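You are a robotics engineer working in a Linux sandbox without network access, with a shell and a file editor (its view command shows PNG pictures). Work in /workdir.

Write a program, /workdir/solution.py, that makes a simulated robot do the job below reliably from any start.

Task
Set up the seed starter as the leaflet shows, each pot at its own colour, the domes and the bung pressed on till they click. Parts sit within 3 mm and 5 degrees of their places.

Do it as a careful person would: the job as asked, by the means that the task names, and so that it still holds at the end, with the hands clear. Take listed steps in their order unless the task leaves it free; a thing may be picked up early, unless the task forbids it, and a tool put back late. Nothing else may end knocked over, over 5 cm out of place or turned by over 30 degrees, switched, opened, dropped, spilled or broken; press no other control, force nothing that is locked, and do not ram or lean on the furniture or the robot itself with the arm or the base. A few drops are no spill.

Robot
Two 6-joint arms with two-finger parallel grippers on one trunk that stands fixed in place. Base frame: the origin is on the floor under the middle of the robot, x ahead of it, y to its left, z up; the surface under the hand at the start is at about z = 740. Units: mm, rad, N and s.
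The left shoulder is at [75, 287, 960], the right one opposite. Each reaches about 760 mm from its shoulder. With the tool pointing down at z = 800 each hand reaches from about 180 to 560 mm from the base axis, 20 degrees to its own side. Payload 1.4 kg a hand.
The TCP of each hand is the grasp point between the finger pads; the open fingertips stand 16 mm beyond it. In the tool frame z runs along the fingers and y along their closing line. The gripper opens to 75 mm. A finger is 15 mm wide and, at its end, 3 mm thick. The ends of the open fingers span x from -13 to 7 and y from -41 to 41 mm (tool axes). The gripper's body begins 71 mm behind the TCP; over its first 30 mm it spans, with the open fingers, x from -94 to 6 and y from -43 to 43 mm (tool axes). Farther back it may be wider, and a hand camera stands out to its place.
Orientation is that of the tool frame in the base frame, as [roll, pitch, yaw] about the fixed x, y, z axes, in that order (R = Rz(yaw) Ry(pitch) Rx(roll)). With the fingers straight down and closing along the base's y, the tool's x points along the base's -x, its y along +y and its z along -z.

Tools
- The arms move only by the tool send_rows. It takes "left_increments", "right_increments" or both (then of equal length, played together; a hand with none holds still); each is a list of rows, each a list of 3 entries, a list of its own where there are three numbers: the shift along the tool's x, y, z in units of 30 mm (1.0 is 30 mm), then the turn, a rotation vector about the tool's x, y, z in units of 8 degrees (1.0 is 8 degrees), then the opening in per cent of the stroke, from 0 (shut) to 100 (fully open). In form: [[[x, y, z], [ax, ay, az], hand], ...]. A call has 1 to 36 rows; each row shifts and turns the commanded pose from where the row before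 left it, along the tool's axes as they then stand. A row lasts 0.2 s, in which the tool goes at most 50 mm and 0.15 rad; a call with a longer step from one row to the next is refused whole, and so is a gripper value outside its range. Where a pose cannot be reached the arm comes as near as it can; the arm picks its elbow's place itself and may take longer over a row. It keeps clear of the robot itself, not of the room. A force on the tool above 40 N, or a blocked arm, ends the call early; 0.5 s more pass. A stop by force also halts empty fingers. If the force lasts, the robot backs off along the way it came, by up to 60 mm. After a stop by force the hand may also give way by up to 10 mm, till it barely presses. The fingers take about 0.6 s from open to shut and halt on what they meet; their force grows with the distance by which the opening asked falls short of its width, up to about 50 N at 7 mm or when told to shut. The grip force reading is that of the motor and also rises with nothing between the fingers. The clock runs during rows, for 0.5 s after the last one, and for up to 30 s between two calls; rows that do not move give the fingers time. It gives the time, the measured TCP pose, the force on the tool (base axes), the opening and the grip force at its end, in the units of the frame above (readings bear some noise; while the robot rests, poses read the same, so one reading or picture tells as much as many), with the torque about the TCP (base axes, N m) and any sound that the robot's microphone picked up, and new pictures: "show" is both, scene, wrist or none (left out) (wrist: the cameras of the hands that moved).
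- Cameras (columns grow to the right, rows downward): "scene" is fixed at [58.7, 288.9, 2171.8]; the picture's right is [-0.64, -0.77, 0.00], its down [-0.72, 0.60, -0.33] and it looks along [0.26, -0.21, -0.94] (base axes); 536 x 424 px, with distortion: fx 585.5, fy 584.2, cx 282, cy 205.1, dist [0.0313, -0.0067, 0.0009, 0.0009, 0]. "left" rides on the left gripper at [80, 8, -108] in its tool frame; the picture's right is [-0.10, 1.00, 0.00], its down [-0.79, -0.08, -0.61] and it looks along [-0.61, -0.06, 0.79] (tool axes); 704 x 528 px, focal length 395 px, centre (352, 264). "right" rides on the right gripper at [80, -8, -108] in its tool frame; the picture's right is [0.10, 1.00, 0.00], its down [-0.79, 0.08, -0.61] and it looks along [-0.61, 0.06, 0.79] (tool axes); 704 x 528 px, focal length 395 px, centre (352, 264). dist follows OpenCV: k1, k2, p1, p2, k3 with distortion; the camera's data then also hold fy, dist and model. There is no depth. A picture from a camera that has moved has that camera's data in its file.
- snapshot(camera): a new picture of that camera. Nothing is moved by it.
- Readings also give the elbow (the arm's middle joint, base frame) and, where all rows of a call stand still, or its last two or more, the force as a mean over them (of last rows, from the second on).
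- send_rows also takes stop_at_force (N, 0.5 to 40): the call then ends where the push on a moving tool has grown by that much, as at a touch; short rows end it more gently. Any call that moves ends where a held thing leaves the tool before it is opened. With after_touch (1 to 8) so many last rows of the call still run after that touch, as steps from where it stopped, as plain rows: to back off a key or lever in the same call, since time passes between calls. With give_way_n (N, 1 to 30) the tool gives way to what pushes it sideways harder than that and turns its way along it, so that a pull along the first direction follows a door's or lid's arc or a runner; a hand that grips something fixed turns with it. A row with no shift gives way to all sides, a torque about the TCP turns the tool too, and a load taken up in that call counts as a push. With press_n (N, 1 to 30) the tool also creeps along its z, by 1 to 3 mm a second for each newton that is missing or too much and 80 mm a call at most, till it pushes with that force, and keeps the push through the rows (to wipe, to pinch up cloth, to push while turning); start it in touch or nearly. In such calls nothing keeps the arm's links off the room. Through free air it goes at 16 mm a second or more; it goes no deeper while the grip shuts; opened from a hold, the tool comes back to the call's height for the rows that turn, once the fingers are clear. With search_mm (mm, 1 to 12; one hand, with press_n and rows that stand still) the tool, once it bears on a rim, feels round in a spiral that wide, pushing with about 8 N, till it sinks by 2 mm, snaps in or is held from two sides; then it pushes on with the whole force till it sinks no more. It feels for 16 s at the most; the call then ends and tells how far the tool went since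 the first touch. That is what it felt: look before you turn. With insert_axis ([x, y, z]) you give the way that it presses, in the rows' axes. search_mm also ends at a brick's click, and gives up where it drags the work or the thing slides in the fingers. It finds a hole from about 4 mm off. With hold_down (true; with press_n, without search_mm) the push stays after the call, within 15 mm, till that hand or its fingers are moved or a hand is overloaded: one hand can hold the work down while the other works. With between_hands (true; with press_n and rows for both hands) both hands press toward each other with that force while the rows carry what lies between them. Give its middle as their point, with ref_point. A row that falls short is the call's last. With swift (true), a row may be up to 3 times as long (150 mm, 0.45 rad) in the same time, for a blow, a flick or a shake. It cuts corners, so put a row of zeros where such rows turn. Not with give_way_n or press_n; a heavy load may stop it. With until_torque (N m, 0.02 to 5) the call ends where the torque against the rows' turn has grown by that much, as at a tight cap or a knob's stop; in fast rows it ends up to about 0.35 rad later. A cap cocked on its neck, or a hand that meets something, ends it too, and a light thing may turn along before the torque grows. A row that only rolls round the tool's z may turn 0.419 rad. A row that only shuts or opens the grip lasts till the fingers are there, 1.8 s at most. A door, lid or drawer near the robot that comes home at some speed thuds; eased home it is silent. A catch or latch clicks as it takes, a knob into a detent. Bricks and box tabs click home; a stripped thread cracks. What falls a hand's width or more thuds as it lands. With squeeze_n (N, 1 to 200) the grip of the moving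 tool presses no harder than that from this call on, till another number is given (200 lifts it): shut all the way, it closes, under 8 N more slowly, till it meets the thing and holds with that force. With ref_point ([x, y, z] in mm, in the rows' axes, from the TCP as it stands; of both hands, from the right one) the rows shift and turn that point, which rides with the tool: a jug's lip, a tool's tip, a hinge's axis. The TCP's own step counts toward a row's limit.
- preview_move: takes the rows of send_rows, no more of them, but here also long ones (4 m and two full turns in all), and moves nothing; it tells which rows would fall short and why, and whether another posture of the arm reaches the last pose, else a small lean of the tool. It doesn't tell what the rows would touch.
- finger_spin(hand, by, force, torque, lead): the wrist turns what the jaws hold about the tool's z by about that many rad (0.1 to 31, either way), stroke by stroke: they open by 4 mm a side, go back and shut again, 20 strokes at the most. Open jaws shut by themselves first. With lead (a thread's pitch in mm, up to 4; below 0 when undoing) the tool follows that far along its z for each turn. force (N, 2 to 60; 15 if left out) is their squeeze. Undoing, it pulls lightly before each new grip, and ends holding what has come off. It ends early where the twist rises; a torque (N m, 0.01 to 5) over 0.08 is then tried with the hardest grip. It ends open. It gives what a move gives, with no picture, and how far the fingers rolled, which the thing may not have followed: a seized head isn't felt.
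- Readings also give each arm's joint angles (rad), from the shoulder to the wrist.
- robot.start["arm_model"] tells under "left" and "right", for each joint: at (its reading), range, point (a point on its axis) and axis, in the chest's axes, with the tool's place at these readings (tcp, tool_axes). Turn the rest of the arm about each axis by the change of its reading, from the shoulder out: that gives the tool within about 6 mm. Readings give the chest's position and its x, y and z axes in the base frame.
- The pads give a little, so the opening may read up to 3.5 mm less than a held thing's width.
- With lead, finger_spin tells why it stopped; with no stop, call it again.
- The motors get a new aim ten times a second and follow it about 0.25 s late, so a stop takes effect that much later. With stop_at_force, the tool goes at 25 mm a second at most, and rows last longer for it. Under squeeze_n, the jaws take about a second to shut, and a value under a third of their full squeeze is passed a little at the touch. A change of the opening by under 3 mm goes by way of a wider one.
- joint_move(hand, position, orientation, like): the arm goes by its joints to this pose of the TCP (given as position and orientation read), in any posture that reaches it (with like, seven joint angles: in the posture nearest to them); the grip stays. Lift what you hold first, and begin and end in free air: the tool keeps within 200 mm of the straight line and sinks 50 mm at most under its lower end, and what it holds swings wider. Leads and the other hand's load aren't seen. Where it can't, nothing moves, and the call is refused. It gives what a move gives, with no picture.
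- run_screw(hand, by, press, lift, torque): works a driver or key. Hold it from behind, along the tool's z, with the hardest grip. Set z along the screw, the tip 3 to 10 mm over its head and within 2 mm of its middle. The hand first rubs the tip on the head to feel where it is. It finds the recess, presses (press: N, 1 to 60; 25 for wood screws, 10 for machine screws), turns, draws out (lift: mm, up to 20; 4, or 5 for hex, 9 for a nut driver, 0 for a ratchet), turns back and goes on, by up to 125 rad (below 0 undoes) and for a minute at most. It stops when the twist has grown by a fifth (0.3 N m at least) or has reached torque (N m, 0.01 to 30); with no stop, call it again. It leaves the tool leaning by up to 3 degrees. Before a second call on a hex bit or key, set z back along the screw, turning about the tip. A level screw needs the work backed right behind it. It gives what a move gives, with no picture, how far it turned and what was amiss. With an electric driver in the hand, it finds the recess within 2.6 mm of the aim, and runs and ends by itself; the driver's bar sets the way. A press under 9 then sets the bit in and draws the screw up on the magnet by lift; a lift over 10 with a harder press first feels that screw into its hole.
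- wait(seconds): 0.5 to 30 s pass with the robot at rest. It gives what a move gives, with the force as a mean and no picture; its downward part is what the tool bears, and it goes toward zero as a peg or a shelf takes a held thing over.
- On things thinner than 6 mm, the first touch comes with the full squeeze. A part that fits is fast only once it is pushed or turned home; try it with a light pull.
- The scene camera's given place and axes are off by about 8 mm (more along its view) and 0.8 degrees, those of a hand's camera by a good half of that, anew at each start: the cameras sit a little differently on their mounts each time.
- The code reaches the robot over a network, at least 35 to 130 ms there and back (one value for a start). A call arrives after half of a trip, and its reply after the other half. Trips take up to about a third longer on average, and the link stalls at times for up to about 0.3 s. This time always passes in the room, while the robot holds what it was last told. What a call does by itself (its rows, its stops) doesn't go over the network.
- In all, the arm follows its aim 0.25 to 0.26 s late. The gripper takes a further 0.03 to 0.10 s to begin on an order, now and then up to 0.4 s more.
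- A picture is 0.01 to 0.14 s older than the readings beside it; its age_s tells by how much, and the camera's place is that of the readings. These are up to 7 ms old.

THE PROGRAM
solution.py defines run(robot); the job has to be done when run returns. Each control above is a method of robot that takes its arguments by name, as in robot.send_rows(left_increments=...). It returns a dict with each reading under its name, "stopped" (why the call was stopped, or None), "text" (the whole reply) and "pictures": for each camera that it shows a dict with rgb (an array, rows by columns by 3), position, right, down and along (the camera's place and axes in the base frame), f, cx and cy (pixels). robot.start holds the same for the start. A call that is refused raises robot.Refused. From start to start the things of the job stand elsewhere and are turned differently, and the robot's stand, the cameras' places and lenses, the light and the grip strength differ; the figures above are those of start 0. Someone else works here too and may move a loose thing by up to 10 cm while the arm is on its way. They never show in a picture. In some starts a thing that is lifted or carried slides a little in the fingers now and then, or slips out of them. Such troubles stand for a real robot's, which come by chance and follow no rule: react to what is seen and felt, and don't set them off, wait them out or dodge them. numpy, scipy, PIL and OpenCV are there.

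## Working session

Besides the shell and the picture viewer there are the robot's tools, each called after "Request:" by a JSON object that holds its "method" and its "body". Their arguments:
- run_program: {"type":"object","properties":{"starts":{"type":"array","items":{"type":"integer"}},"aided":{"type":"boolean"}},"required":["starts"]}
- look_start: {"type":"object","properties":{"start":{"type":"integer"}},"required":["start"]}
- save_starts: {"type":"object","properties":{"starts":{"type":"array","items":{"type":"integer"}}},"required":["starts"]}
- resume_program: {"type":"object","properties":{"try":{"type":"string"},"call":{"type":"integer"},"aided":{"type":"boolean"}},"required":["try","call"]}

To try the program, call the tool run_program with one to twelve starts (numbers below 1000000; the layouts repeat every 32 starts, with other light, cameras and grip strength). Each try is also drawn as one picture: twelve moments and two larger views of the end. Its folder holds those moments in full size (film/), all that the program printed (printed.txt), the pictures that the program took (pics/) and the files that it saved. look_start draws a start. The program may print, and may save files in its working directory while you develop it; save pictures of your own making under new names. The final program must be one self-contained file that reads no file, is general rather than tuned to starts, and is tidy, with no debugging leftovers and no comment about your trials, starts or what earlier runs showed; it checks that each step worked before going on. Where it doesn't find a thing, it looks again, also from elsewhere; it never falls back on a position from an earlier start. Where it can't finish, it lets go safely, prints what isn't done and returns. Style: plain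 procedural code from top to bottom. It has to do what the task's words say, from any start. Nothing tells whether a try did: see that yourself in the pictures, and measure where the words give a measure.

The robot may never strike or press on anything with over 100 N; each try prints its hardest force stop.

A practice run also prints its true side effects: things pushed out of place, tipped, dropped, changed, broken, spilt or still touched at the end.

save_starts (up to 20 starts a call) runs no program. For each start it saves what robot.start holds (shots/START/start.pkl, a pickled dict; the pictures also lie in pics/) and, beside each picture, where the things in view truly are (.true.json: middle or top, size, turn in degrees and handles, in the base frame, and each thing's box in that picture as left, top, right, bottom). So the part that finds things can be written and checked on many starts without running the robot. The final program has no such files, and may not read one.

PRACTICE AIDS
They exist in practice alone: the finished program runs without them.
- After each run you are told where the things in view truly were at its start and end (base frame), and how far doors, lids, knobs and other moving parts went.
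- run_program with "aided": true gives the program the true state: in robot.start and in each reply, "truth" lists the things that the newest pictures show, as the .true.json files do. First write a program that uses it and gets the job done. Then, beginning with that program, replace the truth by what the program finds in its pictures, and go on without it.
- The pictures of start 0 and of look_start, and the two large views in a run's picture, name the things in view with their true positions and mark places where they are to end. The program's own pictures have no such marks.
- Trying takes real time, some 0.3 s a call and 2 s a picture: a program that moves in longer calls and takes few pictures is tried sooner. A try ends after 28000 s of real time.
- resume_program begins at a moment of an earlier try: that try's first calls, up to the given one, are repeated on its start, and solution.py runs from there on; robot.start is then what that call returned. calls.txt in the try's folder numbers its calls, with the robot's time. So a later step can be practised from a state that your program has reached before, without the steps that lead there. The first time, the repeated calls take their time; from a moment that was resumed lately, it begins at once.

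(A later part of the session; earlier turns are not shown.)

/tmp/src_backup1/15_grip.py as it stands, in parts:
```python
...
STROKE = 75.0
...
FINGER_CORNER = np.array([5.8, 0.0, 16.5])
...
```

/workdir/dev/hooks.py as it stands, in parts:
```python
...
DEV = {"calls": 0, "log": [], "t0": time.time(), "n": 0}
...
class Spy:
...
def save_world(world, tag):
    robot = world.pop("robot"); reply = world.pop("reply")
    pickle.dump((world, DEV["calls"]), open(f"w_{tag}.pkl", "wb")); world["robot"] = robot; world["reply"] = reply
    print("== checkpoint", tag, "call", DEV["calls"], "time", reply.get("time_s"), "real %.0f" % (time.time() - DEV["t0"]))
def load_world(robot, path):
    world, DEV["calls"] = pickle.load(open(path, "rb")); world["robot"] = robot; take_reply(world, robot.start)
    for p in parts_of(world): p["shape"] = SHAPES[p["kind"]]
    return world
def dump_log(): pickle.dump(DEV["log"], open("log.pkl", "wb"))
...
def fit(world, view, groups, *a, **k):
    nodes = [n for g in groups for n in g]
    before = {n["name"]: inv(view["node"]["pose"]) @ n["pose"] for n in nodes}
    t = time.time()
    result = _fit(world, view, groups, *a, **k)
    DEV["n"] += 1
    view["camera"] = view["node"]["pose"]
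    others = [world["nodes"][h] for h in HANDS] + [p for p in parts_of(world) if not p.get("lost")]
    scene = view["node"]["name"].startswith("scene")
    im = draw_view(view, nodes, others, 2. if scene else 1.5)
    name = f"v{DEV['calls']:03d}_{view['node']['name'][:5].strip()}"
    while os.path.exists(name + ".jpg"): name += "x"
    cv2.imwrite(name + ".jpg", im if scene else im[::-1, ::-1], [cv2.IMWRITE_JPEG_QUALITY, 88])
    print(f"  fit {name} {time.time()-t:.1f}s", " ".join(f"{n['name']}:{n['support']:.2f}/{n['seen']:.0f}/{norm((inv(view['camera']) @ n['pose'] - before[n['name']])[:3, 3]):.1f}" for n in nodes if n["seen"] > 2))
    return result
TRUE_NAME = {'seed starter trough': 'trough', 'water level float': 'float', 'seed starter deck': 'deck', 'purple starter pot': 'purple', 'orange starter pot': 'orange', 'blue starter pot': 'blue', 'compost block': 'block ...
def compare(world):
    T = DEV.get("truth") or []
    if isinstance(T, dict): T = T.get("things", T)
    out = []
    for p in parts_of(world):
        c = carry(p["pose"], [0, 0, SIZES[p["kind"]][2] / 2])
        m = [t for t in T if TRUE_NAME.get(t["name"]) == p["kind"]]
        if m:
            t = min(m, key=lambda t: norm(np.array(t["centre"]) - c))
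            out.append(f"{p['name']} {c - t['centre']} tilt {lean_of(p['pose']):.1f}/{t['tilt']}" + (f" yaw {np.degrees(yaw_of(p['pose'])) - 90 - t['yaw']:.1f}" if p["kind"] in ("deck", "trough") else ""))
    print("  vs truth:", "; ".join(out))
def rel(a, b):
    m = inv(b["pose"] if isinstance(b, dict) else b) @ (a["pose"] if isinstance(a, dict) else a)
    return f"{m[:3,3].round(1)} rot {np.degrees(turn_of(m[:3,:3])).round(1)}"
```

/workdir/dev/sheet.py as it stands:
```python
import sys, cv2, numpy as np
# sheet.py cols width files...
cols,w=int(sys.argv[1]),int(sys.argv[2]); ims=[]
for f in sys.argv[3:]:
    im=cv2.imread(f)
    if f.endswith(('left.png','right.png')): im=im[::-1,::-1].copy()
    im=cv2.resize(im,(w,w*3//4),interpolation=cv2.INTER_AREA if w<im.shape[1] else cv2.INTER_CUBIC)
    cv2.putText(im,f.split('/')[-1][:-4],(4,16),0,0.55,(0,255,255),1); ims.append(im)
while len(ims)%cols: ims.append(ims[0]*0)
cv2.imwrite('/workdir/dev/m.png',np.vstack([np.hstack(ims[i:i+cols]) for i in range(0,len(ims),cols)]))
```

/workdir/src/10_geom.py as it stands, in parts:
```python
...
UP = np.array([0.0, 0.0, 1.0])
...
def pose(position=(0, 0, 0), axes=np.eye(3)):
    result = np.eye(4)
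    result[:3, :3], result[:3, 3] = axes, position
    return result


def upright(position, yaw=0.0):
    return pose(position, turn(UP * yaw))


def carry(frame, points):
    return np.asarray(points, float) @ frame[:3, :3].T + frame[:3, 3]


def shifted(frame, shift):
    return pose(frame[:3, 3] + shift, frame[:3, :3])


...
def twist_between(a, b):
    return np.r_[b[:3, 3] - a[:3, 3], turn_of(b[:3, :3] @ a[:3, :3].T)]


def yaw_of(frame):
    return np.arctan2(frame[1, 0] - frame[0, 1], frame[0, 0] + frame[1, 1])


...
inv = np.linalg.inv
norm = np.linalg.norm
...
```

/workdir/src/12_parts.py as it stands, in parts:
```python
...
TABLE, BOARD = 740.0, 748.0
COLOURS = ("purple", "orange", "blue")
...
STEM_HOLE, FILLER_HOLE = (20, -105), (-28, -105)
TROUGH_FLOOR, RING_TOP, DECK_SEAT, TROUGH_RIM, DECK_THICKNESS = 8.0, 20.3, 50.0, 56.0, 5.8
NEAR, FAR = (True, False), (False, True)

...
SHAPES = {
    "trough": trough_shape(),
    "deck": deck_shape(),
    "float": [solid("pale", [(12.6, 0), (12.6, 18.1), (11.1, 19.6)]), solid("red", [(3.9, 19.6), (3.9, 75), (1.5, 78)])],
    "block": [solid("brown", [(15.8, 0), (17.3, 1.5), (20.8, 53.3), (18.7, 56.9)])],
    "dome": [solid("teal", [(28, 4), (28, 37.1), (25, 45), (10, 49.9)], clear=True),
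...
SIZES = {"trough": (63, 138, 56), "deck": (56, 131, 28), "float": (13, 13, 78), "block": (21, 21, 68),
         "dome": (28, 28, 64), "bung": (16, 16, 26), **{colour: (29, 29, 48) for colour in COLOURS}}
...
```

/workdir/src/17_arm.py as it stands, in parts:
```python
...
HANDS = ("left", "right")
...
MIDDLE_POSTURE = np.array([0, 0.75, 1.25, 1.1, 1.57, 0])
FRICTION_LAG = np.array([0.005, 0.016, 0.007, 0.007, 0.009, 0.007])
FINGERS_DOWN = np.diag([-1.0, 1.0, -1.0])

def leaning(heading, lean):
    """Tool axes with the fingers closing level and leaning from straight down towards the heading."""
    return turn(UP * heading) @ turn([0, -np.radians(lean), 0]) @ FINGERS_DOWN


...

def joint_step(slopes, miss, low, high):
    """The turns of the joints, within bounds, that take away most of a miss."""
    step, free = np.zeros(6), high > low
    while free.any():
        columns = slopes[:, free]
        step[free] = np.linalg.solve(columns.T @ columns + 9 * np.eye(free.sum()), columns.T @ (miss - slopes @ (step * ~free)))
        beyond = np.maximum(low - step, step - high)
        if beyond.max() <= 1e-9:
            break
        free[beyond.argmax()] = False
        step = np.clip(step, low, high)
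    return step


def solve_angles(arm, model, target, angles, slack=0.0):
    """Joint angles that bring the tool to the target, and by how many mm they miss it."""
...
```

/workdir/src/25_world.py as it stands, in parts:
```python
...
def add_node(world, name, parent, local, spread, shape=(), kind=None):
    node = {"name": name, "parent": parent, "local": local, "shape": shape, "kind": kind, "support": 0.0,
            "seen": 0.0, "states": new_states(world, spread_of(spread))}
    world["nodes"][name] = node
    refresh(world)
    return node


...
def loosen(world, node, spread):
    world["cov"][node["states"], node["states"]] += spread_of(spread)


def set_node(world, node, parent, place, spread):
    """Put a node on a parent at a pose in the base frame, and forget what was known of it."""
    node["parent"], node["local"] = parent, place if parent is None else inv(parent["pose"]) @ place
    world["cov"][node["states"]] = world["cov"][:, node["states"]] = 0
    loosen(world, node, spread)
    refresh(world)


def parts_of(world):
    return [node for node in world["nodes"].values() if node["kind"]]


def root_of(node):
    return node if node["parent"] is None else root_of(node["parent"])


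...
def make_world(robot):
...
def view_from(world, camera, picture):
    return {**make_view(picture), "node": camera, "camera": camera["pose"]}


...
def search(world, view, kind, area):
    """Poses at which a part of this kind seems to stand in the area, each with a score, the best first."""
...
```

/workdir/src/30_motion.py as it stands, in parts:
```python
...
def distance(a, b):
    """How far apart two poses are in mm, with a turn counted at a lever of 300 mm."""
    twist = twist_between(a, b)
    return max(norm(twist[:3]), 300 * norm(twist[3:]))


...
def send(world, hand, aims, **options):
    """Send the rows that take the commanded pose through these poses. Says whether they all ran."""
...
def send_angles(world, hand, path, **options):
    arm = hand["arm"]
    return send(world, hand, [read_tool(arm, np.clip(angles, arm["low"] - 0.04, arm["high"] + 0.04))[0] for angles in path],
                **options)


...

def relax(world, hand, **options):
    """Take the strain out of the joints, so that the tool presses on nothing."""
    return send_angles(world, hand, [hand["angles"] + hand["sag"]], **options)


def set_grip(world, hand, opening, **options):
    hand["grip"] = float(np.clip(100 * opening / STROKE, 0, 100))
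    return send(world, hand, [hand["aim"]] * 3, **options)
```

Request:
{"method": "run_program", "body": {"starts": [5]}}

```text
start 5: the program ran to its end; ended at 51 s after 26 calls; force stops 0; side effects: none; picture: runs/014_start5/film.png
truly, at the start (base frame, mm): seed starter trough middle [552.0, 67.0, 768.0], turned -92.0 degrees; water level float middle [450.0, -185.0, 787.0], turned -90.0 degrees; seed starter deck middle [592.0, 369.0, 762.0], turned -90.0 degrees; purple starter pot middle [468.0, 279.0, 772.0], turned -90.0 degrees; compost block middle [535.0, -145.0, 782.0], turned -90.0 degrees; orange starter pot middle [468.0, 459.0, 772.0], turned -90.0 degrees; compost block middle [535.0, -230.0, 782.0], turned -40.0 degrees; blue starter pot middle [468.0, 369.0, 772.0], turned -90.0 degrees; compost block middle [535.0, -315.0, 782.0], turned 10.0 degrees; seedling dome middle [623.0, -145.0, 780.0], turned -90.0 degrees; seedling dome middle [623.0, -230.0, 780.0], turned -90.0 degrees; seedling dome middle [623.0, -315.0, 780.0], turned -90.0 degrees; filler bung middle [450.0, -275.0, 761.0], turned -90.0 degrees; seed dome board middle [535.0, -230.0, 747.0], turned -90.0 degrees
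truly, at the end (base frame, mm): seed starter trough middle [552.0, 67.0, 768.0], turned -92.0 degrees; water level float middle [450.0, -185.0, 787.0], turned -90.0 degrees; seed starter deck middle [592.0, 369.0, 762.0], turned -90.0 degrees; purple starter pot middle [468.0, 279.0, 772.0], turned -90.0 degrees; compost block middle [535.0, -145.0, 782.0], turned -90.0 degrees; orange starter pot middle [468.0, 459.0, 772.0], turned -90.0 degrees; compost block middle [535.0, -230.0, 782.0], turned -40.0 degrees; blue starter pot middle [468.0, 369.0, 772.0], turned -90.0 degrees; compost block middle [535.0, -315.0, 782.0], turned 10.0 degrees; seedling dome middle [623.0, -145.0, 780.0], turned -90.0 degrees; seedling dome middle [623.0, -230.0, 780.0], turned -90.0 degrees; seedling dome middle [623.0, -315.0, 780.0], turned -90.0 degrees; filler bung middle [450.0, -275.0, 761.0], turned -90.0 degrees; orange t-shirt middle [271.0, 611.0, 751.0], its own corners (two of the hem, then the upper outer ends) [[390.0, 635.0, 753.0], [388.0, 570.0, 749.0], [302.0, 541.0, 749.0], [303.0, 684.0, 751.0]], the middle of its top edge [396.0, 614.0, 748.0], 27% lying open; seed pot board middle [540.0, 369.0, 744.0], turned -90.0 degrees; seed starter leaflet middle [791.0, 3.0, 873.0], turned -92.0 degrees
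, 2.21, 1.22, 0.1, 0.02, 0.04] pos [398.7  -2.3 752.5]
6 F [1.2 1.  6. ] T [-0.05, 0.04, -0.01] lag [-1.5 30.3 16.4  5.8  0.2 -0.1] tau [0.03, 2.85, 1.91, 0.42, -0.03, -0.0] pos [398.3  -1.7 752.3]
9 F [ 1.   1.3 10.5] T [-0.12, 0.08, 0.01] lag [ 0.1 45.1 24.8  6.9 -0.2  0.1] tau [-0.15, 4.72, 2.89, 0.44, 0.01, 0.01] pos [398.5  -2.5 751.7]
12 F [-0.8 -1.2 11.4] T [-0.06, 0.07, -0.01] lag [ 0.4 59.6 33.7  8.2 -0.3  0.2] tau [0.18, 4.54, 2.01, -0.23, -0.07, 0.01] pos [398.4  -2.8 751. ]
16 F [ 0.7  0.8 16.6] T [-0.09, 0.08, 0.0] lag [-0.3 79.5 43.7 12.4 -0.5  0.1] tau [-0.06, 7.26, 4.11, 0.43, -0.01, 0.0] pos [397.9  -2.8 750. ]
20 F [-0.8 -1.  20.1] T [-0.09, 0.07, 0.03] lag [-1.  99.3 55.3 14.2 -0.6  0.1] tau [0.07, 8.3, 4.05, -0.06, -0.07, 0.05] pos [397.5  -2.8 749.3]
25 F [-1.6 -1.4 25.1] T [-0.07, 0.06, -0.02] lag [ -2.  124.5  69.4  16.5  -1.   -0.1] tau [0.02, 10.29, 4.9, -0.17, -0.04, -0.01] pos [396.8  -2.8 748.5]
   call 16 send_rows stopped in row 17 (right hand): the force on the tool changed by as much as was asked; the commanded pose now lies on the row's line, as far along as the tool got ["stopped in row 17 (right hand): the force on the tool changed by as much as was asked; the commanded pose now lies on the row's line, as far along as the tool got"]
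touch [402.8 162.4 752.4] F [0.5, -0.1, -0.1] open 0.0 gf 38.1 lag [ 0.  -0.3 -0.5  1.6 -0.   0. ] aim-read [-0.2 -0.2  0.2] q [0.94, 0.94, 1.62, -0.34, 1.58, -0.0]
3 F [-1.5 -1.   3.9] T [-0.06, 0.03, -0.01] lag [-0.3 19.2 10.9 15.1 -0.1 -0.1] tau [-0.34, 1.75, 0.65, 0.24, 0.08, -0.02] pos [402.4 162.2 751.4]
6 F [-2.4 -2.9  8.7] T [-0.02, 0.0, -0.01] lag [ 1.1 39.9 16.3 38.9  1.6 -0.2] tau [-0.11, 4.04, 1.59, 0.68, 0.0, -0.0] pos [402.5 161.5 750.6]
9 F [-3.3 -4.8 13.2] T [-0.02, 0.0, -0.02] lag [-0.4 58.8 22.8 62.2  1.3 -0. ] tau [0.14, 6.11, 2.38, 1.02, -0.08, 0.01] pos [401.5 161.5 749.3]
12 F [-5.5 -6.7 14.8] T [-0.01, 0.01, -0.01] lag [ 0.1 78.4 28.2 87.9  1.6  0.1] tau [-0.24, 6.42, 1.91, 0.75, 0.03, -0.02] pos [401.4 161.  748.4]
16 F [-6.2 -8.6 20.7] T [-0.08, 0.02, -0.01] lag [ -0.5 104.1  38.4 116.1   1.3  -0. ] tau [0.09, 9.23, 3.15, 1.27, -0.09, 0.04] pos [400.8 160.7 746.9]
20 F [-6.3 -8.7 23.9] T [-0.09, 0.05, -0.01] lag [ -1.8 129.8  44.8 152.6   0.9   0.2] tau [0.08, 10.95, 4.17, 1.73, -0.08, 0.02] pos [399.9 160.6 745.5]
25 F [ -8.4 -11.6  29.4] T [-0.07, 0.03, -0.06] lag [ -1.7 160.3  54.9 189.    1.1   0.3] tau [0.15, 13.3, 4.78, 1.98, -0.14, -0.0] pos [398.7 158.9 742.1]
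```

```bash
cd /workdir; python3 - <<'E'
def sub(path, old, new):
    s=open(path).read(); assert s.count(old)==1, (path, old, s.count(old)); open(path,'w').write(s.replace(old,new))
sub('src/17_arm.py','FINGERS_DOWN = ','STIFFNESS = np.array([80, 80, 80, 10, 10, 10]) * 1000.0\nFINGERS_DOWN = ')
sub('src/17_arm.py','''def joint_step(''','''def reachable(hand, target):
    """Whether the tool can stand at this pose with some bend left in the elbow."""
    angles, miss = solve_angles(hand["arm"], true_tool, target, MIDDLE_POSTURE)
    return miss < 1 and angles[2] > 0.62


def heading_to(hand, point):
    x, y = (point - hand["arm"]["points"][0])[:2]
    return np.arctan2(y, x)


def joint_step(''')
sub('src/30_motion.py','''def relax(''','''def bring(world, hand, thing, target, weights, tolerance, tries=4, free=True):
    """Ease a thing to a target until it is there."""
    for _ in range(tries):
        if norm(twist_between(thing["pose"], target) * weights) < tolerance:
            break
        ease(world, hand, thing, target, weights, free)


def press(world, hand, point, first, last):
    """Push straight down at a point that rides on the tool, with a force that grows from first to last."""
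    slopes = hand["model"][1]
    give = -(slopes[2] + np.cross(slopes[3:].T, point - hand["pose"][:3, 3])[:, 2]) / STIFFNESS
    forces = np.linspace(first, last, 2 + int(abs(last - first) / 2))
    send_angles(world, hand, [hand["angles"] + hand["sag"] + give * force for force in forces])


def relax(''')
sub('src/30_motion.py','''    return send(world, hand, [hand["aim"]] * 3, **options)''','''    return send(world, hand, [hand["aim"]] * 2, **options)''')
sub('src/12_parts.py','NEAR, FAR = ','POT_SEAT, POT_FLOOR, POT_RIM, DOME_SEAT, BUNG_SEAT = DECK_THICKNESS - 30, 3.5, 48.0, 34.6, DECK_THICKNESS - 8\nNEAR, FAR = ')
E
cat > src/35_look.py <<'E'


# ---------------------------------------------------------------- looking

KIT = ("trough", "deck", *COLOURS, "bung", "block", "block", "block", "dome", "dome", "dome", "float")
WORK_AREA = (280, 720, -480, 600)


def take_view(world, hand=None):
    """A new picture from a hand's camera, or from the scene camera."""
    if hand is None:
        return view_from(world, world["nodes"]["scene camera"], world["robot"].snapshot(camera="scene")["pictures"]["scene"])
    send(world, hand, [hand["aim"]], show="wrist")
    return view_from(world, hand["camera"], world["reply"]["pictures"][hand["name"]])


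def look(world, hand):
    """Take a picture with this hand and fit the parts to it, in groups that move together."""
    view = take_view(world, hand)
    groups = {}
    for part in parts_of(world):
        groups.setdefault(root_of(part)["name"] if "arm" in root_of(part) else "table", []).append(part)
    fit(world, view, list(groups.values()))
    return view


def view_pose(point, heading, lean, away, below, aside=0.0):
    """A tool pose whose camera sees a point from some way off, some degrees below the picture's middle."""
    axes = leaning(heading + aside, lean)
    down = np.radians(52.3 - lean + below)
    eye = point - away * np.array([np.cos(heading) * np.cos(down), np.sin(heading) * np.cos(down), -np.sin(down)])
    return pose(eye - axes @ [80, 0, -108], axes)


def rest_pose(hand):
    return pose((270, 450 * hand["side"], 970), leaning(0.5 * hand["side"], 5))


def learn_camera(world, hand):
    """Find how a hand's camera sits on its mount from the edges of the open fingers over the bare table."""
    for x, y in ((330, 130), (300, 220), (330, 60)):
        move(world, hand, [pose((x, y * hand["side"], 900), leaning(-0.5 * hand["side"], -10))])
        loosen(world, hand["camera"], (2, 2, 4, 0, 0, 0))
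        fit(world, take_view(world, hand), [[finger] for finger in hand["fingers"]])
        if min(finger["support"] for finger in hand["fingers"]) > 0.7:
            break


def overlap(kind, place, other):
    """Whether a part of this kind at this pose would stand where another part is."""
    (small, small_place), (large, large_place) = sorted([(kind, place), (other["kind"], other["pose"])],
                                                        key=lambda pair: SIZES[pair[0]][1])
    offset = (inv(large_place) @ small_place)[:2, 3]
    return (abs(offset) < np.add(SIZES[large][:2], 0.4 * SIZES[small][0])).all()


def survey(world):
    view = take_view(world)
    for kind in dict.fromkeys(KIT):
        count = 0
        for score, place in search(world, view, kind, WORK_AREA):
            if count < KIT.count(kind) and score > 0.2 and not any(overlap(kind, place, other) for other in parts_of(world)):
                count += 1
                name = f"{kind} {count}" if KIT.count(kind) > 1 else kind
                add_node(world, name, None, place, (50, 50, 0.3, 0.1, 0.1, 5 if SIZES[kind][1] > 100 else 0), SHAPES[kind], kind)
    fit(world, view, [parts_of(world)], rough=False, reaches=(3, 2.5, 2, 2, 2))
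E
cat > src/40_handle.py <<'E'


# ---------------------------------------------------------------- taking and placing

# For each kind: the hand; the spot that it takes, at the height of the fingertips; the width there;
# the opening on the way there and on letting go; and the squeeze.
GRIPS = {"float": ("right", (0, 0, 45), 7.8, 50, 30, 25),
         "deck": ("left", (-8, -4, 0.3), 19, 42, 36, 200),
         "block": ("right", (0, 0, 46.5), 41.6, 70, 58, 6),
         "dome": ("right", (0, 0, 51.5), 15.6, 50, 40, 200),
         "bung": ("right", (0, 0, 12.5), 23.2, 55, 36, 200),
         **{colour: ("left", (0, 0, 37), 49.4, 75, 62, 20) for colour in COLOURS}}
# For each kind: the heights over its seat at which it enters something, each with the miss allowed there.
GATES = {"float": ((RING_TOP - TROUGH_FLOOR, 1.0),), "deck": ((TROUGH_FLOOR + 78 - DECK_SEAT, 1.8), (TROUGH_RIM - DECK_SEAT, 1.0)),
         "block": ((POT_RIM - POT_FLOOR, 2.0),), "dome": ((POT_FLOOR + 57 - DOME_SEAT, 2.5), (POT_RIM - DOME_SEAT, 1.0)),
         "bung": ((8, 1.0),), **{colour: ((30, 2.0),) for colour in COLOURS}}
PAD = np.array([0.0, 0.0, 10.0])


def weights_for(kind, height):
    """How much a miss counts along x, y and z, and a turn about them, for a part of this kind."""
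    return np.array([1, 1, height, 130, 60, 110] if kind == "deck" else [1, 1, height, 35, 35, 3])


def grip_pose(kind, lean):
    """The pose of the tool on a part that it takes at this lean."""
    axes = leaning(0, lean)
    return pose(GRIPS[kind][1] + UP * (axes @ (PAD - FINGER_CORNER))[2] - axes @ PAD, axes)


def bodies_of(world, without):
    """The solid bodies of the parts that stand, each with its part's pose."""
    return [(body, part["pose"]) for part in parts_of(world) if part is not without and "arm" not in root_of(part)
            for body in part["shape"] if "planes" in body]


def crowding(world, tool, opening, part):
    """How badly the gripper at this pose would crowd the other parts."""
    corners = np.array([[6, 0, 17], [6, 3, 17], [-8, 0, 15], [-8, 3, 15], [6, 8, -10], [-31, 8, -10], [-31, 0, -10],
                        [6, 23, -48], [-54, 23, -40], [-54, 0, -40]], float) + [0, opening / 2, 0]
    corners = np.vstack([corners, [[x, 48, -58] for x in (8, -40, -94)], [[x, 20, z] for x in (60, 100) for z in (-90, -125)]])
    corners = np.vstack([corners, (corners[2:] + corners[:-2]) / 2])
    points = carry(tool, np.vstack([corners, corners * [1, -1, 1]]))
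    gaps = [(carry(inv(place), points) @ body["planes"][:, :3].T + body["planes"][:, 3]).max(1).min()
            for body, place in bodies_of(world, part) if body["reach"] < 120]
    return (np.maximum(10 - np.array(gaps), 0) ** 2).sum()


def best_yaw(world, hand, part, place, grip, opening, height):
    """The cost and the best turn of a part at a place for a hand that has it in this grip, or None if it is
    out of reach there or at that height above. The deck's turn is given."""
    direct = heading_to(hand, place[:3, 3])
    options = []
    for yaw in [yaw_of(place)] if part["kind"] == "deck" else direct + np.linspace(-0.6, 0.6, 9):
        tool = upright(place[:3, 3], yaw) @ grip
        options.append((crowding(world, tool, opening, part) + 40 * (yaw - direct) ** 2, yaw, tool))
    for cost, yaw, tool in sorted(options, key=lambda option: option[0])[:3]:
        if reachable(hand, shifted(tool, UP * (height - place[2, 3]))) and reachable(hand, tool):
            return cost, yaw
    return None


def headroom(world, start, end, part):
    """The height at which a part's foot passes over everything on the straight way between two points."""
    tops = [BOARD, start[2], end[2]]
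    for body, place in bodies_of(world, part):
        centre = carry(place, body["centre"])
        along = np.clip((centre - start)[:2] @ (end - start)[:2] / (norm((end - start)[:2]) ** 2 + 1), 0, 1)
        if norm((start + along * (end - start) - centre)[:2]) < body["reach"] + SIZES[part["kind"]][1] + 25:
            tops.append(centre[2] + (body["profile"][-1, 1] - body["profile"][0, 1]) / 2)
    return max(tops) + 24


def travel(world, hand, target):
    """Take an empty hand to a pose, over the top of everything."""
    height = max(part["pose"][2, 3] + SIZES[part["kind"]][2] for part in parts_of(world)) + 45
    ends = [shifted(end, UP * max(height - end[2, 3], 0)) for end in (hand["pose"], target)]
    move(world, hand, [*ends, target])


def other_hand(world, hand):
    return world["nodes"][HANDS[hand["side"] > 0]]


def watch(world, hand, point):
    """Set a hand where its camera sees a point from the side, clear of the other hand."""
    target = view_pose(point, -0.9 * hand["side"], 25, 330, 16, -0.2 * hand["side"])
    if distance(hand["pose"], target) > 45:
        travel(world, hand, target)


def holds(world, hand, part):
    return -4.5 < hand["opening"] - GRIPS[part["kind"]][2] < 3 and world["reply"][hand["name"] + "_grip_force"] > 2


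def choose_grip(world, hand, part, seat):
    """The grip with the least lean that reaches both the part and its seat, and the part's turn for it."""
    kind, options = part["kind"], []
    height = headroom(world, part["pose"][:3, 3], seat[:3, 3], part)
    for lean in range(16, 60, 3):
        grip = grip_pose(kind, lean)
        there = best_yaw(world, hand, part, seat, grip, GRIPS[kind][4], height)
        here = there and best_yaw(world, hand, part, part["pose"], grip, GRIPS[kind][3], height - 10)
        if here:
            options.append((here[0] + there[0] + 2 * lean, lean, here[1]))
            if here[0] + there[0] < 10 or len(options) > 3:
                break
    return min(options)[1:] if options else None


def pick(world, hand, part, seat):
    """Take a part so that it can be put in its seat, and lift it. Says whether the hand holds it."""
    kind = part["kind"]
    _, _, _, opening, _, squeeze = GRIPS[kind]
    lean, yaw = choose_grip(world, hand, part, seat)

    def target(rise):
        return upright(part["pose"][:3, 3] + UP * rise, yaw_of(part["pose"]) if kind == "deck" else yaw) @ grip_pose(kind, lean)

    hand["grip"] = 100 * opening / STROKE
    travel(world, hand, target(SIZES[kind][2] - GRIPS[kind][1][2] + 45))
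    look(world, hand)
    move(world, hand, [target(22 if kind != "float" else 48)], pace=15)
    look(world, hand)
    bring(world, hand, hand, target(12), weights_for(kind, 0.2), 2.5)
    bring(world, hand, hand, target(0), weights_for(kind, 0.8), 1.6, free=kind != "deck")
    look(world, hand)
    bring(world, hand, hand, target(0), weights_for(kind, 0.8), 1.6, free=kind != "deck")
    relax(world, hand)
    set_grip(world, hand, 0, squeeze_n=squeeze)
    if not holds(world, hand, part):
        return False
    place = upright(part["pose"][:3, 3], yaw_of(part["pose"]) if kind == "deck" else yaw)
    set_node(world, part, hand, place, (1.2, 2, 0.7, 1, 1, 2 * (kind == "deck")))
    move(world, hand, [shifted(hand["pose"], UP * 30)], pace=8)
    loosen(world, part, (0.7, 0.7, 0.7, 2, 2, kind == "deck"))
    look(world, hand)
    return holds(world, hand, part)


def insert(world, hand, part, holder, spot):
    """Carry the held part over its seat and let it down into it. Says whether it went all the way."""
    kind, helper = part["kind"], other_hand(world, hand)
    seat = holder["pose"] @ pose(spot)
    height = headroom(world, part["pose"][:3, 3], seat[:3, 3], part)
    yaw = (best_yaw(world, hand, part, seat, inv(part["local"]), GRIPS[kind][4], height) or (0, heading_to(hand, seat[:3, 3])))[1]

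    def target(rise):
        place = holder["pose"] @ pose(spot + UP * rise)
        return place if kind == "deck" else upright(place[:3, 3], yaw)

    def rise():
        return (part["pose"] - target(0))[2, 3]

    start = upright([*part["pose"][:2, 3], height], yaw_of(part["pose"]))
    move(world, hand, [place @ inv(part["local"]) for place in (start, target(height - seat[2, 3]))], pace=22)
    loosen(world, part, (0.7, 0.7, 0.7, 1.5, 1.5, kind == "deck"))
    look(world, hand)
    for gate, allowed in GATES[kind]:
        for attempt in range(5):
            if rise() > gate + 30:
                move(world, hand, [target(gate + 18) @ inv(part["local"])], pace=12)
            for _ in range(4):
                bring(world, hand, part, target(gate + 5), weights_for(kind, 0.25), allowed)
                look(world, hand)
                if allowed < 2:
                    look(world, helper)
                if norm(twist_between(part["pose"], target(gate + 5)) * weights_for(kind, 0.25)) < 1.3 * allowed:
                    break
            for _ in range(3):
                ease(world, hand, part, target(gate - 6), weights_for(kind, 0.3), free=False)
                if rise() < gate - 3:
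                    break
            if rise() < gate - 3:
                break
        else:
            return False
    for _ in range(3):
        if rise() > 1:
            ease(world, hand, part, target(-2), weights_for(kind, 0.5), free=False)
    return True


def release(world, hand, part, holder):
    relax(world, hand)
    set_grip(world, hand, GRIPS[part["kind"]][4])
    set_node(world, part, holder, part["pose"], (1.5, 1.5, 2, 2, 2, part["kind"] == "deck"))
    bring(world, hand, hand, shifted(hand["pose"], UP * 20), weights_for(part["kind"], 0.3), 4, tries=1)
    move(world, hand, [shifted(hand["pose"], UP * 35)], pace=15)
    look(world, hand)
E
cat > dev/trace.py <<'E'


def state(world, hand):
    r = world["reply"]; n = hand["name"]
    return f"F {r[n+'_force']} open {r[n+'_opening']} gf {r[n+'_grip_force']} elb {hand['angles'][2]:.2f}"
def _tw(t): return f"{t[:3]} {np.degrees(t[3:])}"
_ease, _move, _press, _choose, _set_grip = ease, move, press, choose_grip, set_grip
def ease(world, hand, thing, target, weights, free=True):
    q = hand["angles"].copy(); b = twist_between(target, thing["pose"]); _ease(world, hand, thing, target, weights, free)
    print(f" {DEV['calls']} ease {thing['name']} {b[:3]} -> {_tw(twist_between(target, thing['pose']))} {''.join('+' if d > .0015 else '-' if d < -.0015 else '.' for d in hand['angles'] - q)} F {world['reply'][hand['name']+'_force']}")
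def move(world, hand, targets, *a, **k):
    r = _move(world, hand, targets, *a, **k)
    print(f" {DEV['calls']} move {hand['name']} {targets[-1][:3,3].round()} err {_tw(twist_between(targets[-1], hand['pose']))} elb {hand['angles'][2]:.2f}"); return r
def press(world, hand, point, a, b):
    r = _press(world, hand, point, a, b); print(f" {DEV['calls']} press {b} z {hand['pose'][2,3]:.1f}", state(world, hand)); return r
def choose_grip(world, hand, part, seat):
    t = time.time(); r = _choose(world, hand, part, seat); print(f" grip {part['name']}", r, f"{time.time()-t:.1f}s"); return r
def set_grip(world, hand, opening, **k):
    r = _set_grip(world, hand, opening, **k); print(f" {DEV['calls']} set_grip {opening}", state(world, hand)); return r
def step(world, name, holder, spot, tag=None):
    N = world["nodes"]; part, holder = N[name], N[holder]; hand = N[GRIPS[part["kind"]][0]]; spot = np.array(spot, float)
    print("=====", name)
    if "arm" not in root_of(part):
        watch(world, other_hand(world, hand), carry(holder["pose"], spot + UP * GATES[part["kind"]][-1][0] + ([0, -80, 0] if name == "deck" else 0)))
        ok = pick(world, hand, part, holder["pose"] @ pose(spot)); print("picked", ok, "in hand", rel(inv(part["local"]), np.eye(4))); compare(world, [part])
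        save_world(world, "held_" + name.replace(" ", ""))
        if not ok: return False
    ok = insert(world, hand, part, holder, spot); print("inserted", ok, rel(part, holder["pose"] @ pose(spot)))
    save_world(world, "in_" + name.replace(" ", ""))
    if not ok: return False
    press(world, hand, part["pose"][:3, 3], 0, 4); relax(world, hand); print("pressed", rel(part, holder["pose"] @ pose(spot)))
    if part["kind"] in ("dome", "bung"):
        DEV["text"] = True
        for f in range(4, 32, 4):
            press(world, hand, part["pose"][:3, 3], f, f + 4)
            if "click" in world["reply"]["text"]: break
        DEV["text"] = False
        press(world, hand, part["pose"][:3, 3], f + 4, 0)
    release(world, hand, part, holder); print("released", rel(part, holder["pose"] @ pose(spot))); compare(world, [part, N["trough"]])
    save_world(world, "done_" + name.replace(" ", ""))
    return True
E
python3 - <<'E'
s=open('/workdir/dev/hooks.py').read()
s=s.replace("def compare(world):","def compare(world, parts=None):").replace("    for p in parts_of(world):\n        c =","    for p in parts or parts_of(world):\n        c =")
s=s.replace('''if n["seen"] > 2))''','''if n["seen"] > 2 and (n["support"] < .6 or n["kind"] in ("trough", None) or n["parent"] is not None or DEV.get("all"))))''')
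open('/workdir/dev/hooks.py','w').write(s)
E
cat > dev/e9.py <<'E'
def run(robot):
    robot = Spy(robot); world = make_world(robot); N = world["nodes"]; L, R = N["left"], N["right"]
    for hand in (L, R):
        learn_camera(world, hand)
        move(world, hand, [rest_pose(hand)])
    survey(world)
    for hand, point, hd, ln in ((R, (500, -200, 770), .3, 15), (R, (550, -40, 770), .7, 25), (L, (520, 350, 770), 0, 15), (L, (550, 100, 770), -.5, 25)):
        move(world, hand, [view_pose(np.array(point), hd, ln, 380, 10)])
        look(world, hand)
        if point[0] == 550: move(world, hand, [pose((330, 300 * hand["side"], 950), leaning(0, 10))])
    compare(world); save_world(world, "seen")
    step(world, "float", "trough", (*STEM_HOLE, TROUGH_FLOOR)) and step(world, "deck", "trough", (0, 0, DECK_SEAT))
    dump_log()
E
dev/build.sh dev/trace.py dev/e9.py
```

```text
1257 solution.py
```

Request:
{"method": "run_program", "body": {"starts": [5], "aided": true}}

```text
start 5: the program ran to its end; ended at 169 s after 87 calls; force stops 0; side effects: none; picture: runs/015_start5/film.png
truly, at the start (base frame, mm): seed starter trough middle [552.0, 67.0, 768.0], turned -92.0 degrees; water level float middle [450.0, -185.0, 787.0], turned -90.0 degrees; seed starter deck middle [592.0, 369.0, 762.0], turned -90.0 degrees; purple starter pot middle [468.0, 279.0, 772.0], turned -90.0 degrees; compost block middle [535.0, -145.0, 782.0], turned -90.0 degrees; orange starter pot middle [468.0, 459.0, 772.0], turned -90.0 degrees; compost block middle [535.0, -230.0, 782.0], turned -40.0 degrees; blue starter pot middle [468.0, 369.0, 772.0], turned -90.0 degrees; compost block middle [535.0, -315.0, 782.0], turned 10.0 degrees; seedling dome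 middle [623.0, -145.0, 780.0], turned -90.0 degrees; seedling dome middle [623.0, -230.0, 780.0], turned -90.0 degrees; seedling dome middle [623.0, -315.0, 780.0], turned -90.0 degrees; filler bung middle [450.0, -275.0, 761.0], turned -90.0 degrees; seed dome board middle [535.0, -230.0, 747.0], turned -90.0 degrees
truly, at the end (base frame, mm): seed starter trough middle [552.0, 67.0, 768.0], turned -92.0 degrees; water level float middle [568.0, -39.0, 787.0], turned -72.0 degrees; seed starter deck middle [551.0, 67.0, 802.0], turned -92.0 degrees; purple starter pot middle [468.0, 279.0, 772.0], turned -90.0 degrees; compost block middle [535.0, -145.0, 782.0], turned -90.0 degrees; orange starter pot middle [468.0, 459.0, 772.0], turned -90.0 degrees; blue starter pot middle [468.0, 369.0, 772.0], turned -90.0 degrees; compost block middle [535.0, -315.0, 782.0], turned 10.0 degrees; seedling dome middle [623.0, -145.0, 780.0], turned -90.0 degrees; seedling dome middle [623.0, -230.0, 780.0], turned -90.0 degrees; seedling dome middle [623.0, -315.0, 780.0], turned -90.0 degrees; seed starter leaflet middle [791.0, 3.0, 873.0], turned -92.0 degrees; seed dome board middle [535.0, -230.0, 747.0], turned -90.0 degrees; seed pot board middle [540.0, 369.0, 744.0], turned -90.0 degrees
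  fit v062_left 1.8s trough:1.00/78/5.1 dome 3:0.56/38/6.4 deck:0.88/424/0.1
 63 ease deck [-5.6  3.   8.6] -> [-3.7  2.6 -9.8] [0.7 0.8 0.3] .++-.. F [4.2, -2.0, -0.4]
 64 ease deck [-3.7  2.6 -9.8] -> [-0.2 -0.1  0.1] [-0.1  0.2  0. ] -.-+-- F [-3.4, 1.0, -2.2]
  fit v065_left 1.4s trough:0.79/66/1.5 dome 3:0.53/36/3.0 deck:0.86/424/0.0
  fit v066_right 1.2s trough:0.86/140/2.0 orange:0.35/10/3.1 float:0.86/22/1.7 deck:0.85/240/1.5
 67 ease deck [-1.2 -0.4 10.3] -> [-2.1  1.8 -3.4] [0.5 0.6 0.1] -++-+. F [2.3, -1.1, -1.1]
 68 ease deck [-2.1  1.8 15.6] -> [-2.9  1.  -4.3] [0.3 0.8 0. ] .++--. F [2.5, -1.5, 0.0]
 69 ease deck [-2.9  1.  -4.3] -> [ 2.5 -2.   2.3] [-0.1 -0.2 -0.1] ..-++. F [1.6, -0.7, -0.8]
 70 ease deck [ 2.5 -2.   2.3] -> [-2.5  0.3 -3.1] [ 0.4  0.9 -0.1] .+++.. F [0.8, -1.2, -0.3]
 71 ease deck [-2.5  0.3 -3.1] -> [ 2.3 -0.3  2.1] [-0.1  0.1  0.2] ---... F [-6.1, 2.9, -1.0]
  fit v072_left 1.1s trough:0.85/61/1.8 float:0.97/26/2.4 deck:0.73/419/0.0
  fit v073_right 1.6s trough:0.88/129/0.4 orange:0.03/10/0.7 blue:0.14/20/0.6 float:0.90/20/0.3 deck:0.62/249/0.5
 74 ease deck [ 1.  -1.2  1.5] -> [-3.   0.5 -5.1] [ 0.4  0.9 -0.1] .++-+. F [4.1, -2.6, -0.4]
 75 ease deck [-3.   0.5 -5.1] -> [ 3.3 -1.   2.3] [-0.2 -0.1  0.1] -.-+-. F [1.5, -0.5, 0.3]
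 76 ease deck [ 3.3 -1.   2.3] -> [-2.9  0.4 -4. ] [ 0.1  1.2 -0.2] .+++-- F [5.7, -3.3, -1.4]
 77 ease deck [-2.9  0.4 -4. ] -> [ 0.3 -0.7 -1.6] [-0.   0.5  0. ] ..--++ F [2.5, -2.0, -0.3]
  fit v078_left 1.3s trough:0.83/69/1.5 float:1.00/30/1.7 deck:0.58/416/0.0
  fit v079_right 1.1s trough:0.89/129/0.3 orange:0.26/10/0.3 blue:0.08/20/0.3 float:0.97/22/0.4 deck:0.71/247/0.4
 80 ease deck [-0.8  0.3  8.1] -> [-0.8  0.1  0.3] [-0.   0.6 -0.2] .++-.- F [2.2, -0.5, 0.5]
inserted True [-0.8  0.   0.3] rot [-0.1  0.6 -0.2]
== checkpoint in_deck call 80 time 160.5 real 160
 81 press 4 z 804.8 F [0.1, -0.5, 3.5] open 15.6 gf 52.4 elb 0.88
pressed [-0.9  0.4 -1.8] rot [-0.1  0.6 -0.1]
 84 set_grip 36 F [-2.7, 1.7, -0.3] open 36.7 gf 0.0 elb 0.88
 85 ease left [  0.   0. -20.] -> [ 2.2 -0.9 -0.4] [-0.1 -0.2  0.1] .--+.. F [-2.0, 1.0, -0.7]
 86 move left [543.  64. 863.] err [ 3.  -1.2  3.9] [-0.5 -0.9  0. ] elb 0.69
  fit v087_left 1.0s trough:0.87/143/1.7 deck:0.61/431/2.2 block 1:0.18/15/2.0 float:0.95/37/1.8
released [-0.8 -0.1 -2.3] rot [-0.1  0.  -0. ]
  vs truth: deck [ 1.   1.  -0.3] tilt 0.1/0 yaw -0.1; trough [0.7 1.1 0. ] tilt 0.0/0 yaw -0.1
== checkpoint done_deck call 87 time 169.1 real 167
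```

```bash
cd /workdir; sed -n '/checkpoint seen/,/v062_left/p' runs/015_start5/printed.txt | cut -c1-170; cd runs/015_start5; ls v0[5-8]*; python3 ../../dev/sheet.py 2 750 v06[26]*.jpg v079*.jpg v087*.jpg
```

```text
== checkpoint seen call 17 time 47.8 real 39
===== float
 18 move left [473.  47. 923.] err [-0.  -0.8  1.4] [-0.2 -0.2  0.4] elb 1.29
 grip float (28, np.float64(0.2924205205725107)) 0.2s
 19 move right [ 446. -184.  888.] err [-1.7 -0.5 -1.1] [0.2 0.3 0.1] elb 1.92
  fit v020_right 1.0s trough:0.90/185/1.9
 21 move right [ 446. -184.  858.] err [ 0.1 -1.5  0.1] [-0.2  0.2 -0.2] elb 1.98
  fit v022_right 1.1s trough:0.93/166/2.8
 23 ease right [ 0.2 -0.2 36.3] -> [-0.1  0.1  0.1] [ 0.2  0.2 -0.4] .++--+ F [-0.2, 0.1, 0.8]
 24 ease right [-0.1  0.1 12.1] -> [1.6 0.1 0.8] [-0.1  0.5 -0.1] .+.-+- F [0.0, 0.1, 2.3]
 25 ease right [1.6 0.1 0.8] -> [0.4 0.7 0.7] [-0.1  0.7 -0.7] +..+++ F [-1.5, -1.3, 1.0]
  fit v026_right 1.3s trough:0.86/114/0.5 deck:0.50/3/0.8 block 2:0.55/50/0.5
 28 set_grip 0 F [0.4, -0.2, 0.5] open 7.0 gf 25.4 elb 2.05
 29 move right [ 445. -184.  841.] err [-0.5 -0.4 -2.1] [-0.1  0.3 -0.1] elb 2.00
  fit v030_right 1.1s trough:0.94/181/0.8 float:0.74/66/2.2
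picked True in hand [-5.2 -0.3 63.5] rot [  1.2 154.1   0.4]
  vs truth: float [ 1.1  2.5 -1.2] tilt 0.9/0
== checkpoint held_float call 30 time 74.2 real 63
 31 move right [565. -40. 892.] err [ 1.4 -0.1  0.8] [-0.1  0.   0.1] elb 0.61
  fit v032_right 1.3s trough:0.84/270/2.1 float:0.82/66/0.6
 33 move right [565. -40. 843.] err [-2.9 -0.2 -8.9] [-0.4  1.2 -0. ] elb 0.84
 34 ease float [-4.3 -0.6  4. ] -> [-1.7 -1.8 -0.8] [-0.7  0.6  1. ] .++-.- F [-2.3, -1.3, -0.3]
 35 ease float [-1.7 -1.8 -0.8] -> [ 0.4 -0.5  0.6] [-0.2  0.4  0.3] ..--.+ F [-4.3, -0.7, -0.5]
  fit v036_right 1.4s trough:0.76/269/1.4 float:0.89/61/0.4
  fit v037_left 2.4s trough:0.94/177/4.3 float:0.63/36/5.8
 38 ease float [-0.4  0.3 12.2] -> [1.1 0.7 3.8] [ 0.2 -0.5  0.8] .++-.- F [1.3, 0.3, 1.0]
 39 ease float [1.1 0.7 3.8] -> [2.2 0.5 3.9] [ 0.2 -0.7  1.1] ...--- F [1.5, 1.0, 1.6]
 40 ease float [2.2 0.5 3.9] -> [ 0.8 -0.6 -0.1] [ 0.2 -0.4  0.6] ..+-++ F [-1.3, -0.5, -1.1]
 41 ease float [ 0.8 -0.6  8.2] -> [1.4 0.5 1.2] [ 0.6 -0.6  0. ] ..+-.+ F [0.8, 1.3, 2.9]
inserted True [ 1.4  0.6 -0.8] rot [ 0.4 -0.8 38.1]
== checkpoint in_float call 41 time 95.2 real 89
 42 press 4 z 809.4 F [-6.1, -3.4, 1.4] open 7.0 gf 24.9 elb 0.93
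pressed [ 0.7  1.6 -0.5] rot [ 0.4 -0.8 38.3]
 45 set_grip 30 F [-3.8, -1.7, 0.2] open 30.0 gf 0.1 elb 0.92
 46 ease right [  0.   0. -20.] -> [ 0.5 -0.3 -0.3] [-0.2  0.4 -0. ] .--+.. F [-2.8, -1.6, -0.2]
 47 move right [566. -39. 867.] err [ 0.1  0.2 -0.9] [-0.  -0.1 -0. ] elb 0.73
  fit v048_right 0.9s trough:0.78/285/0.3 float:0.89/78/2.5
released [ 0.5  1.4 -1.5] rot [-0.1  0.1 38.3]
  vs truth: float [ 1.2  2.1 -1.4] tilt 0.1/0; trough [0.6 1.4 0.2] tilt 0.0/0 yaw -0.2
== checkpoint done_float call 48 time 103.8 real 97
===== deck
 49 move right [454. -94. 958.] err [ 2.2 -1.   1.5] [ 0.4 -0.1  0.1] elb 1.33
 grip deck (16, np.float64(-0.002548728949197067)) 0.0s
 50 move left [582. 368. 838.] err [-0.8  1.9  0.9] [-0.   0.1  0.2] elb 0.93
  fit v051_left 1.0s trough:1.00/54/7.3
 52 move left [581. 367. 788.] err [-1.7 -1.   0.3] [-0.   0.4 -0.1] elb 1.04
  fit v053_left 1.0s trough:0.93/28/2.4
 54 ease left [-2.1  1.5  9.9] -> [-1.3 -0.7  1.5] [-0.3  0.4 -0.1] +++--. F [-3.4, 0.1, 0.8]
 55 ease left [-1.3 -0.7 13.5] -> [-0.3  0.3  1. ] [ 0.2 -0.7  0.1] ..+-++ F [0.6, 0.2, 2.4]
  fit v056_left 0.8s trough:0.94/16/0.6
 58 set_grip 0 F [-2.0, 0.0, 0.3] open 15.6 gf 52.1 elb 1.09
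 59 move left [581. 367. 796.] err [-5.1 -1.8 -9.4] [-0.1  1.3 -0. ] elb 1.07
  fit v060_left 1.5s trough:1.00/19/0.7 deck:0.86/425/0.6
picked True in hand [-11.1  -4.   18. ] rot [ -0.1 163.1  -0. ]
  vs truth: deck [0.7 2.2 1.4] tilt 1.5/1 yaw -0.1
== checkpoint held_deck call 60 time 124.5 real 117
 61 move left [541.  65. 867.] err [-1.9  0.2 -6.1] [0.3 0.8 0.1] elb 0.75
  fit v062_left 1.8s trough:1.00/78/5.1 dome 3:0.56/38/6.4 deck:0.88/424/0.1
v051_left.jpg
v053_left.jpg
v056_left.jpg
v060_left.jpg
v062_left.jpg
v065_left.jpg
v066_right.jpg
v072_left.jpg
v073_right.jpg
v078_left.jpg
v079_right.jpg
v087_left.jpg
```

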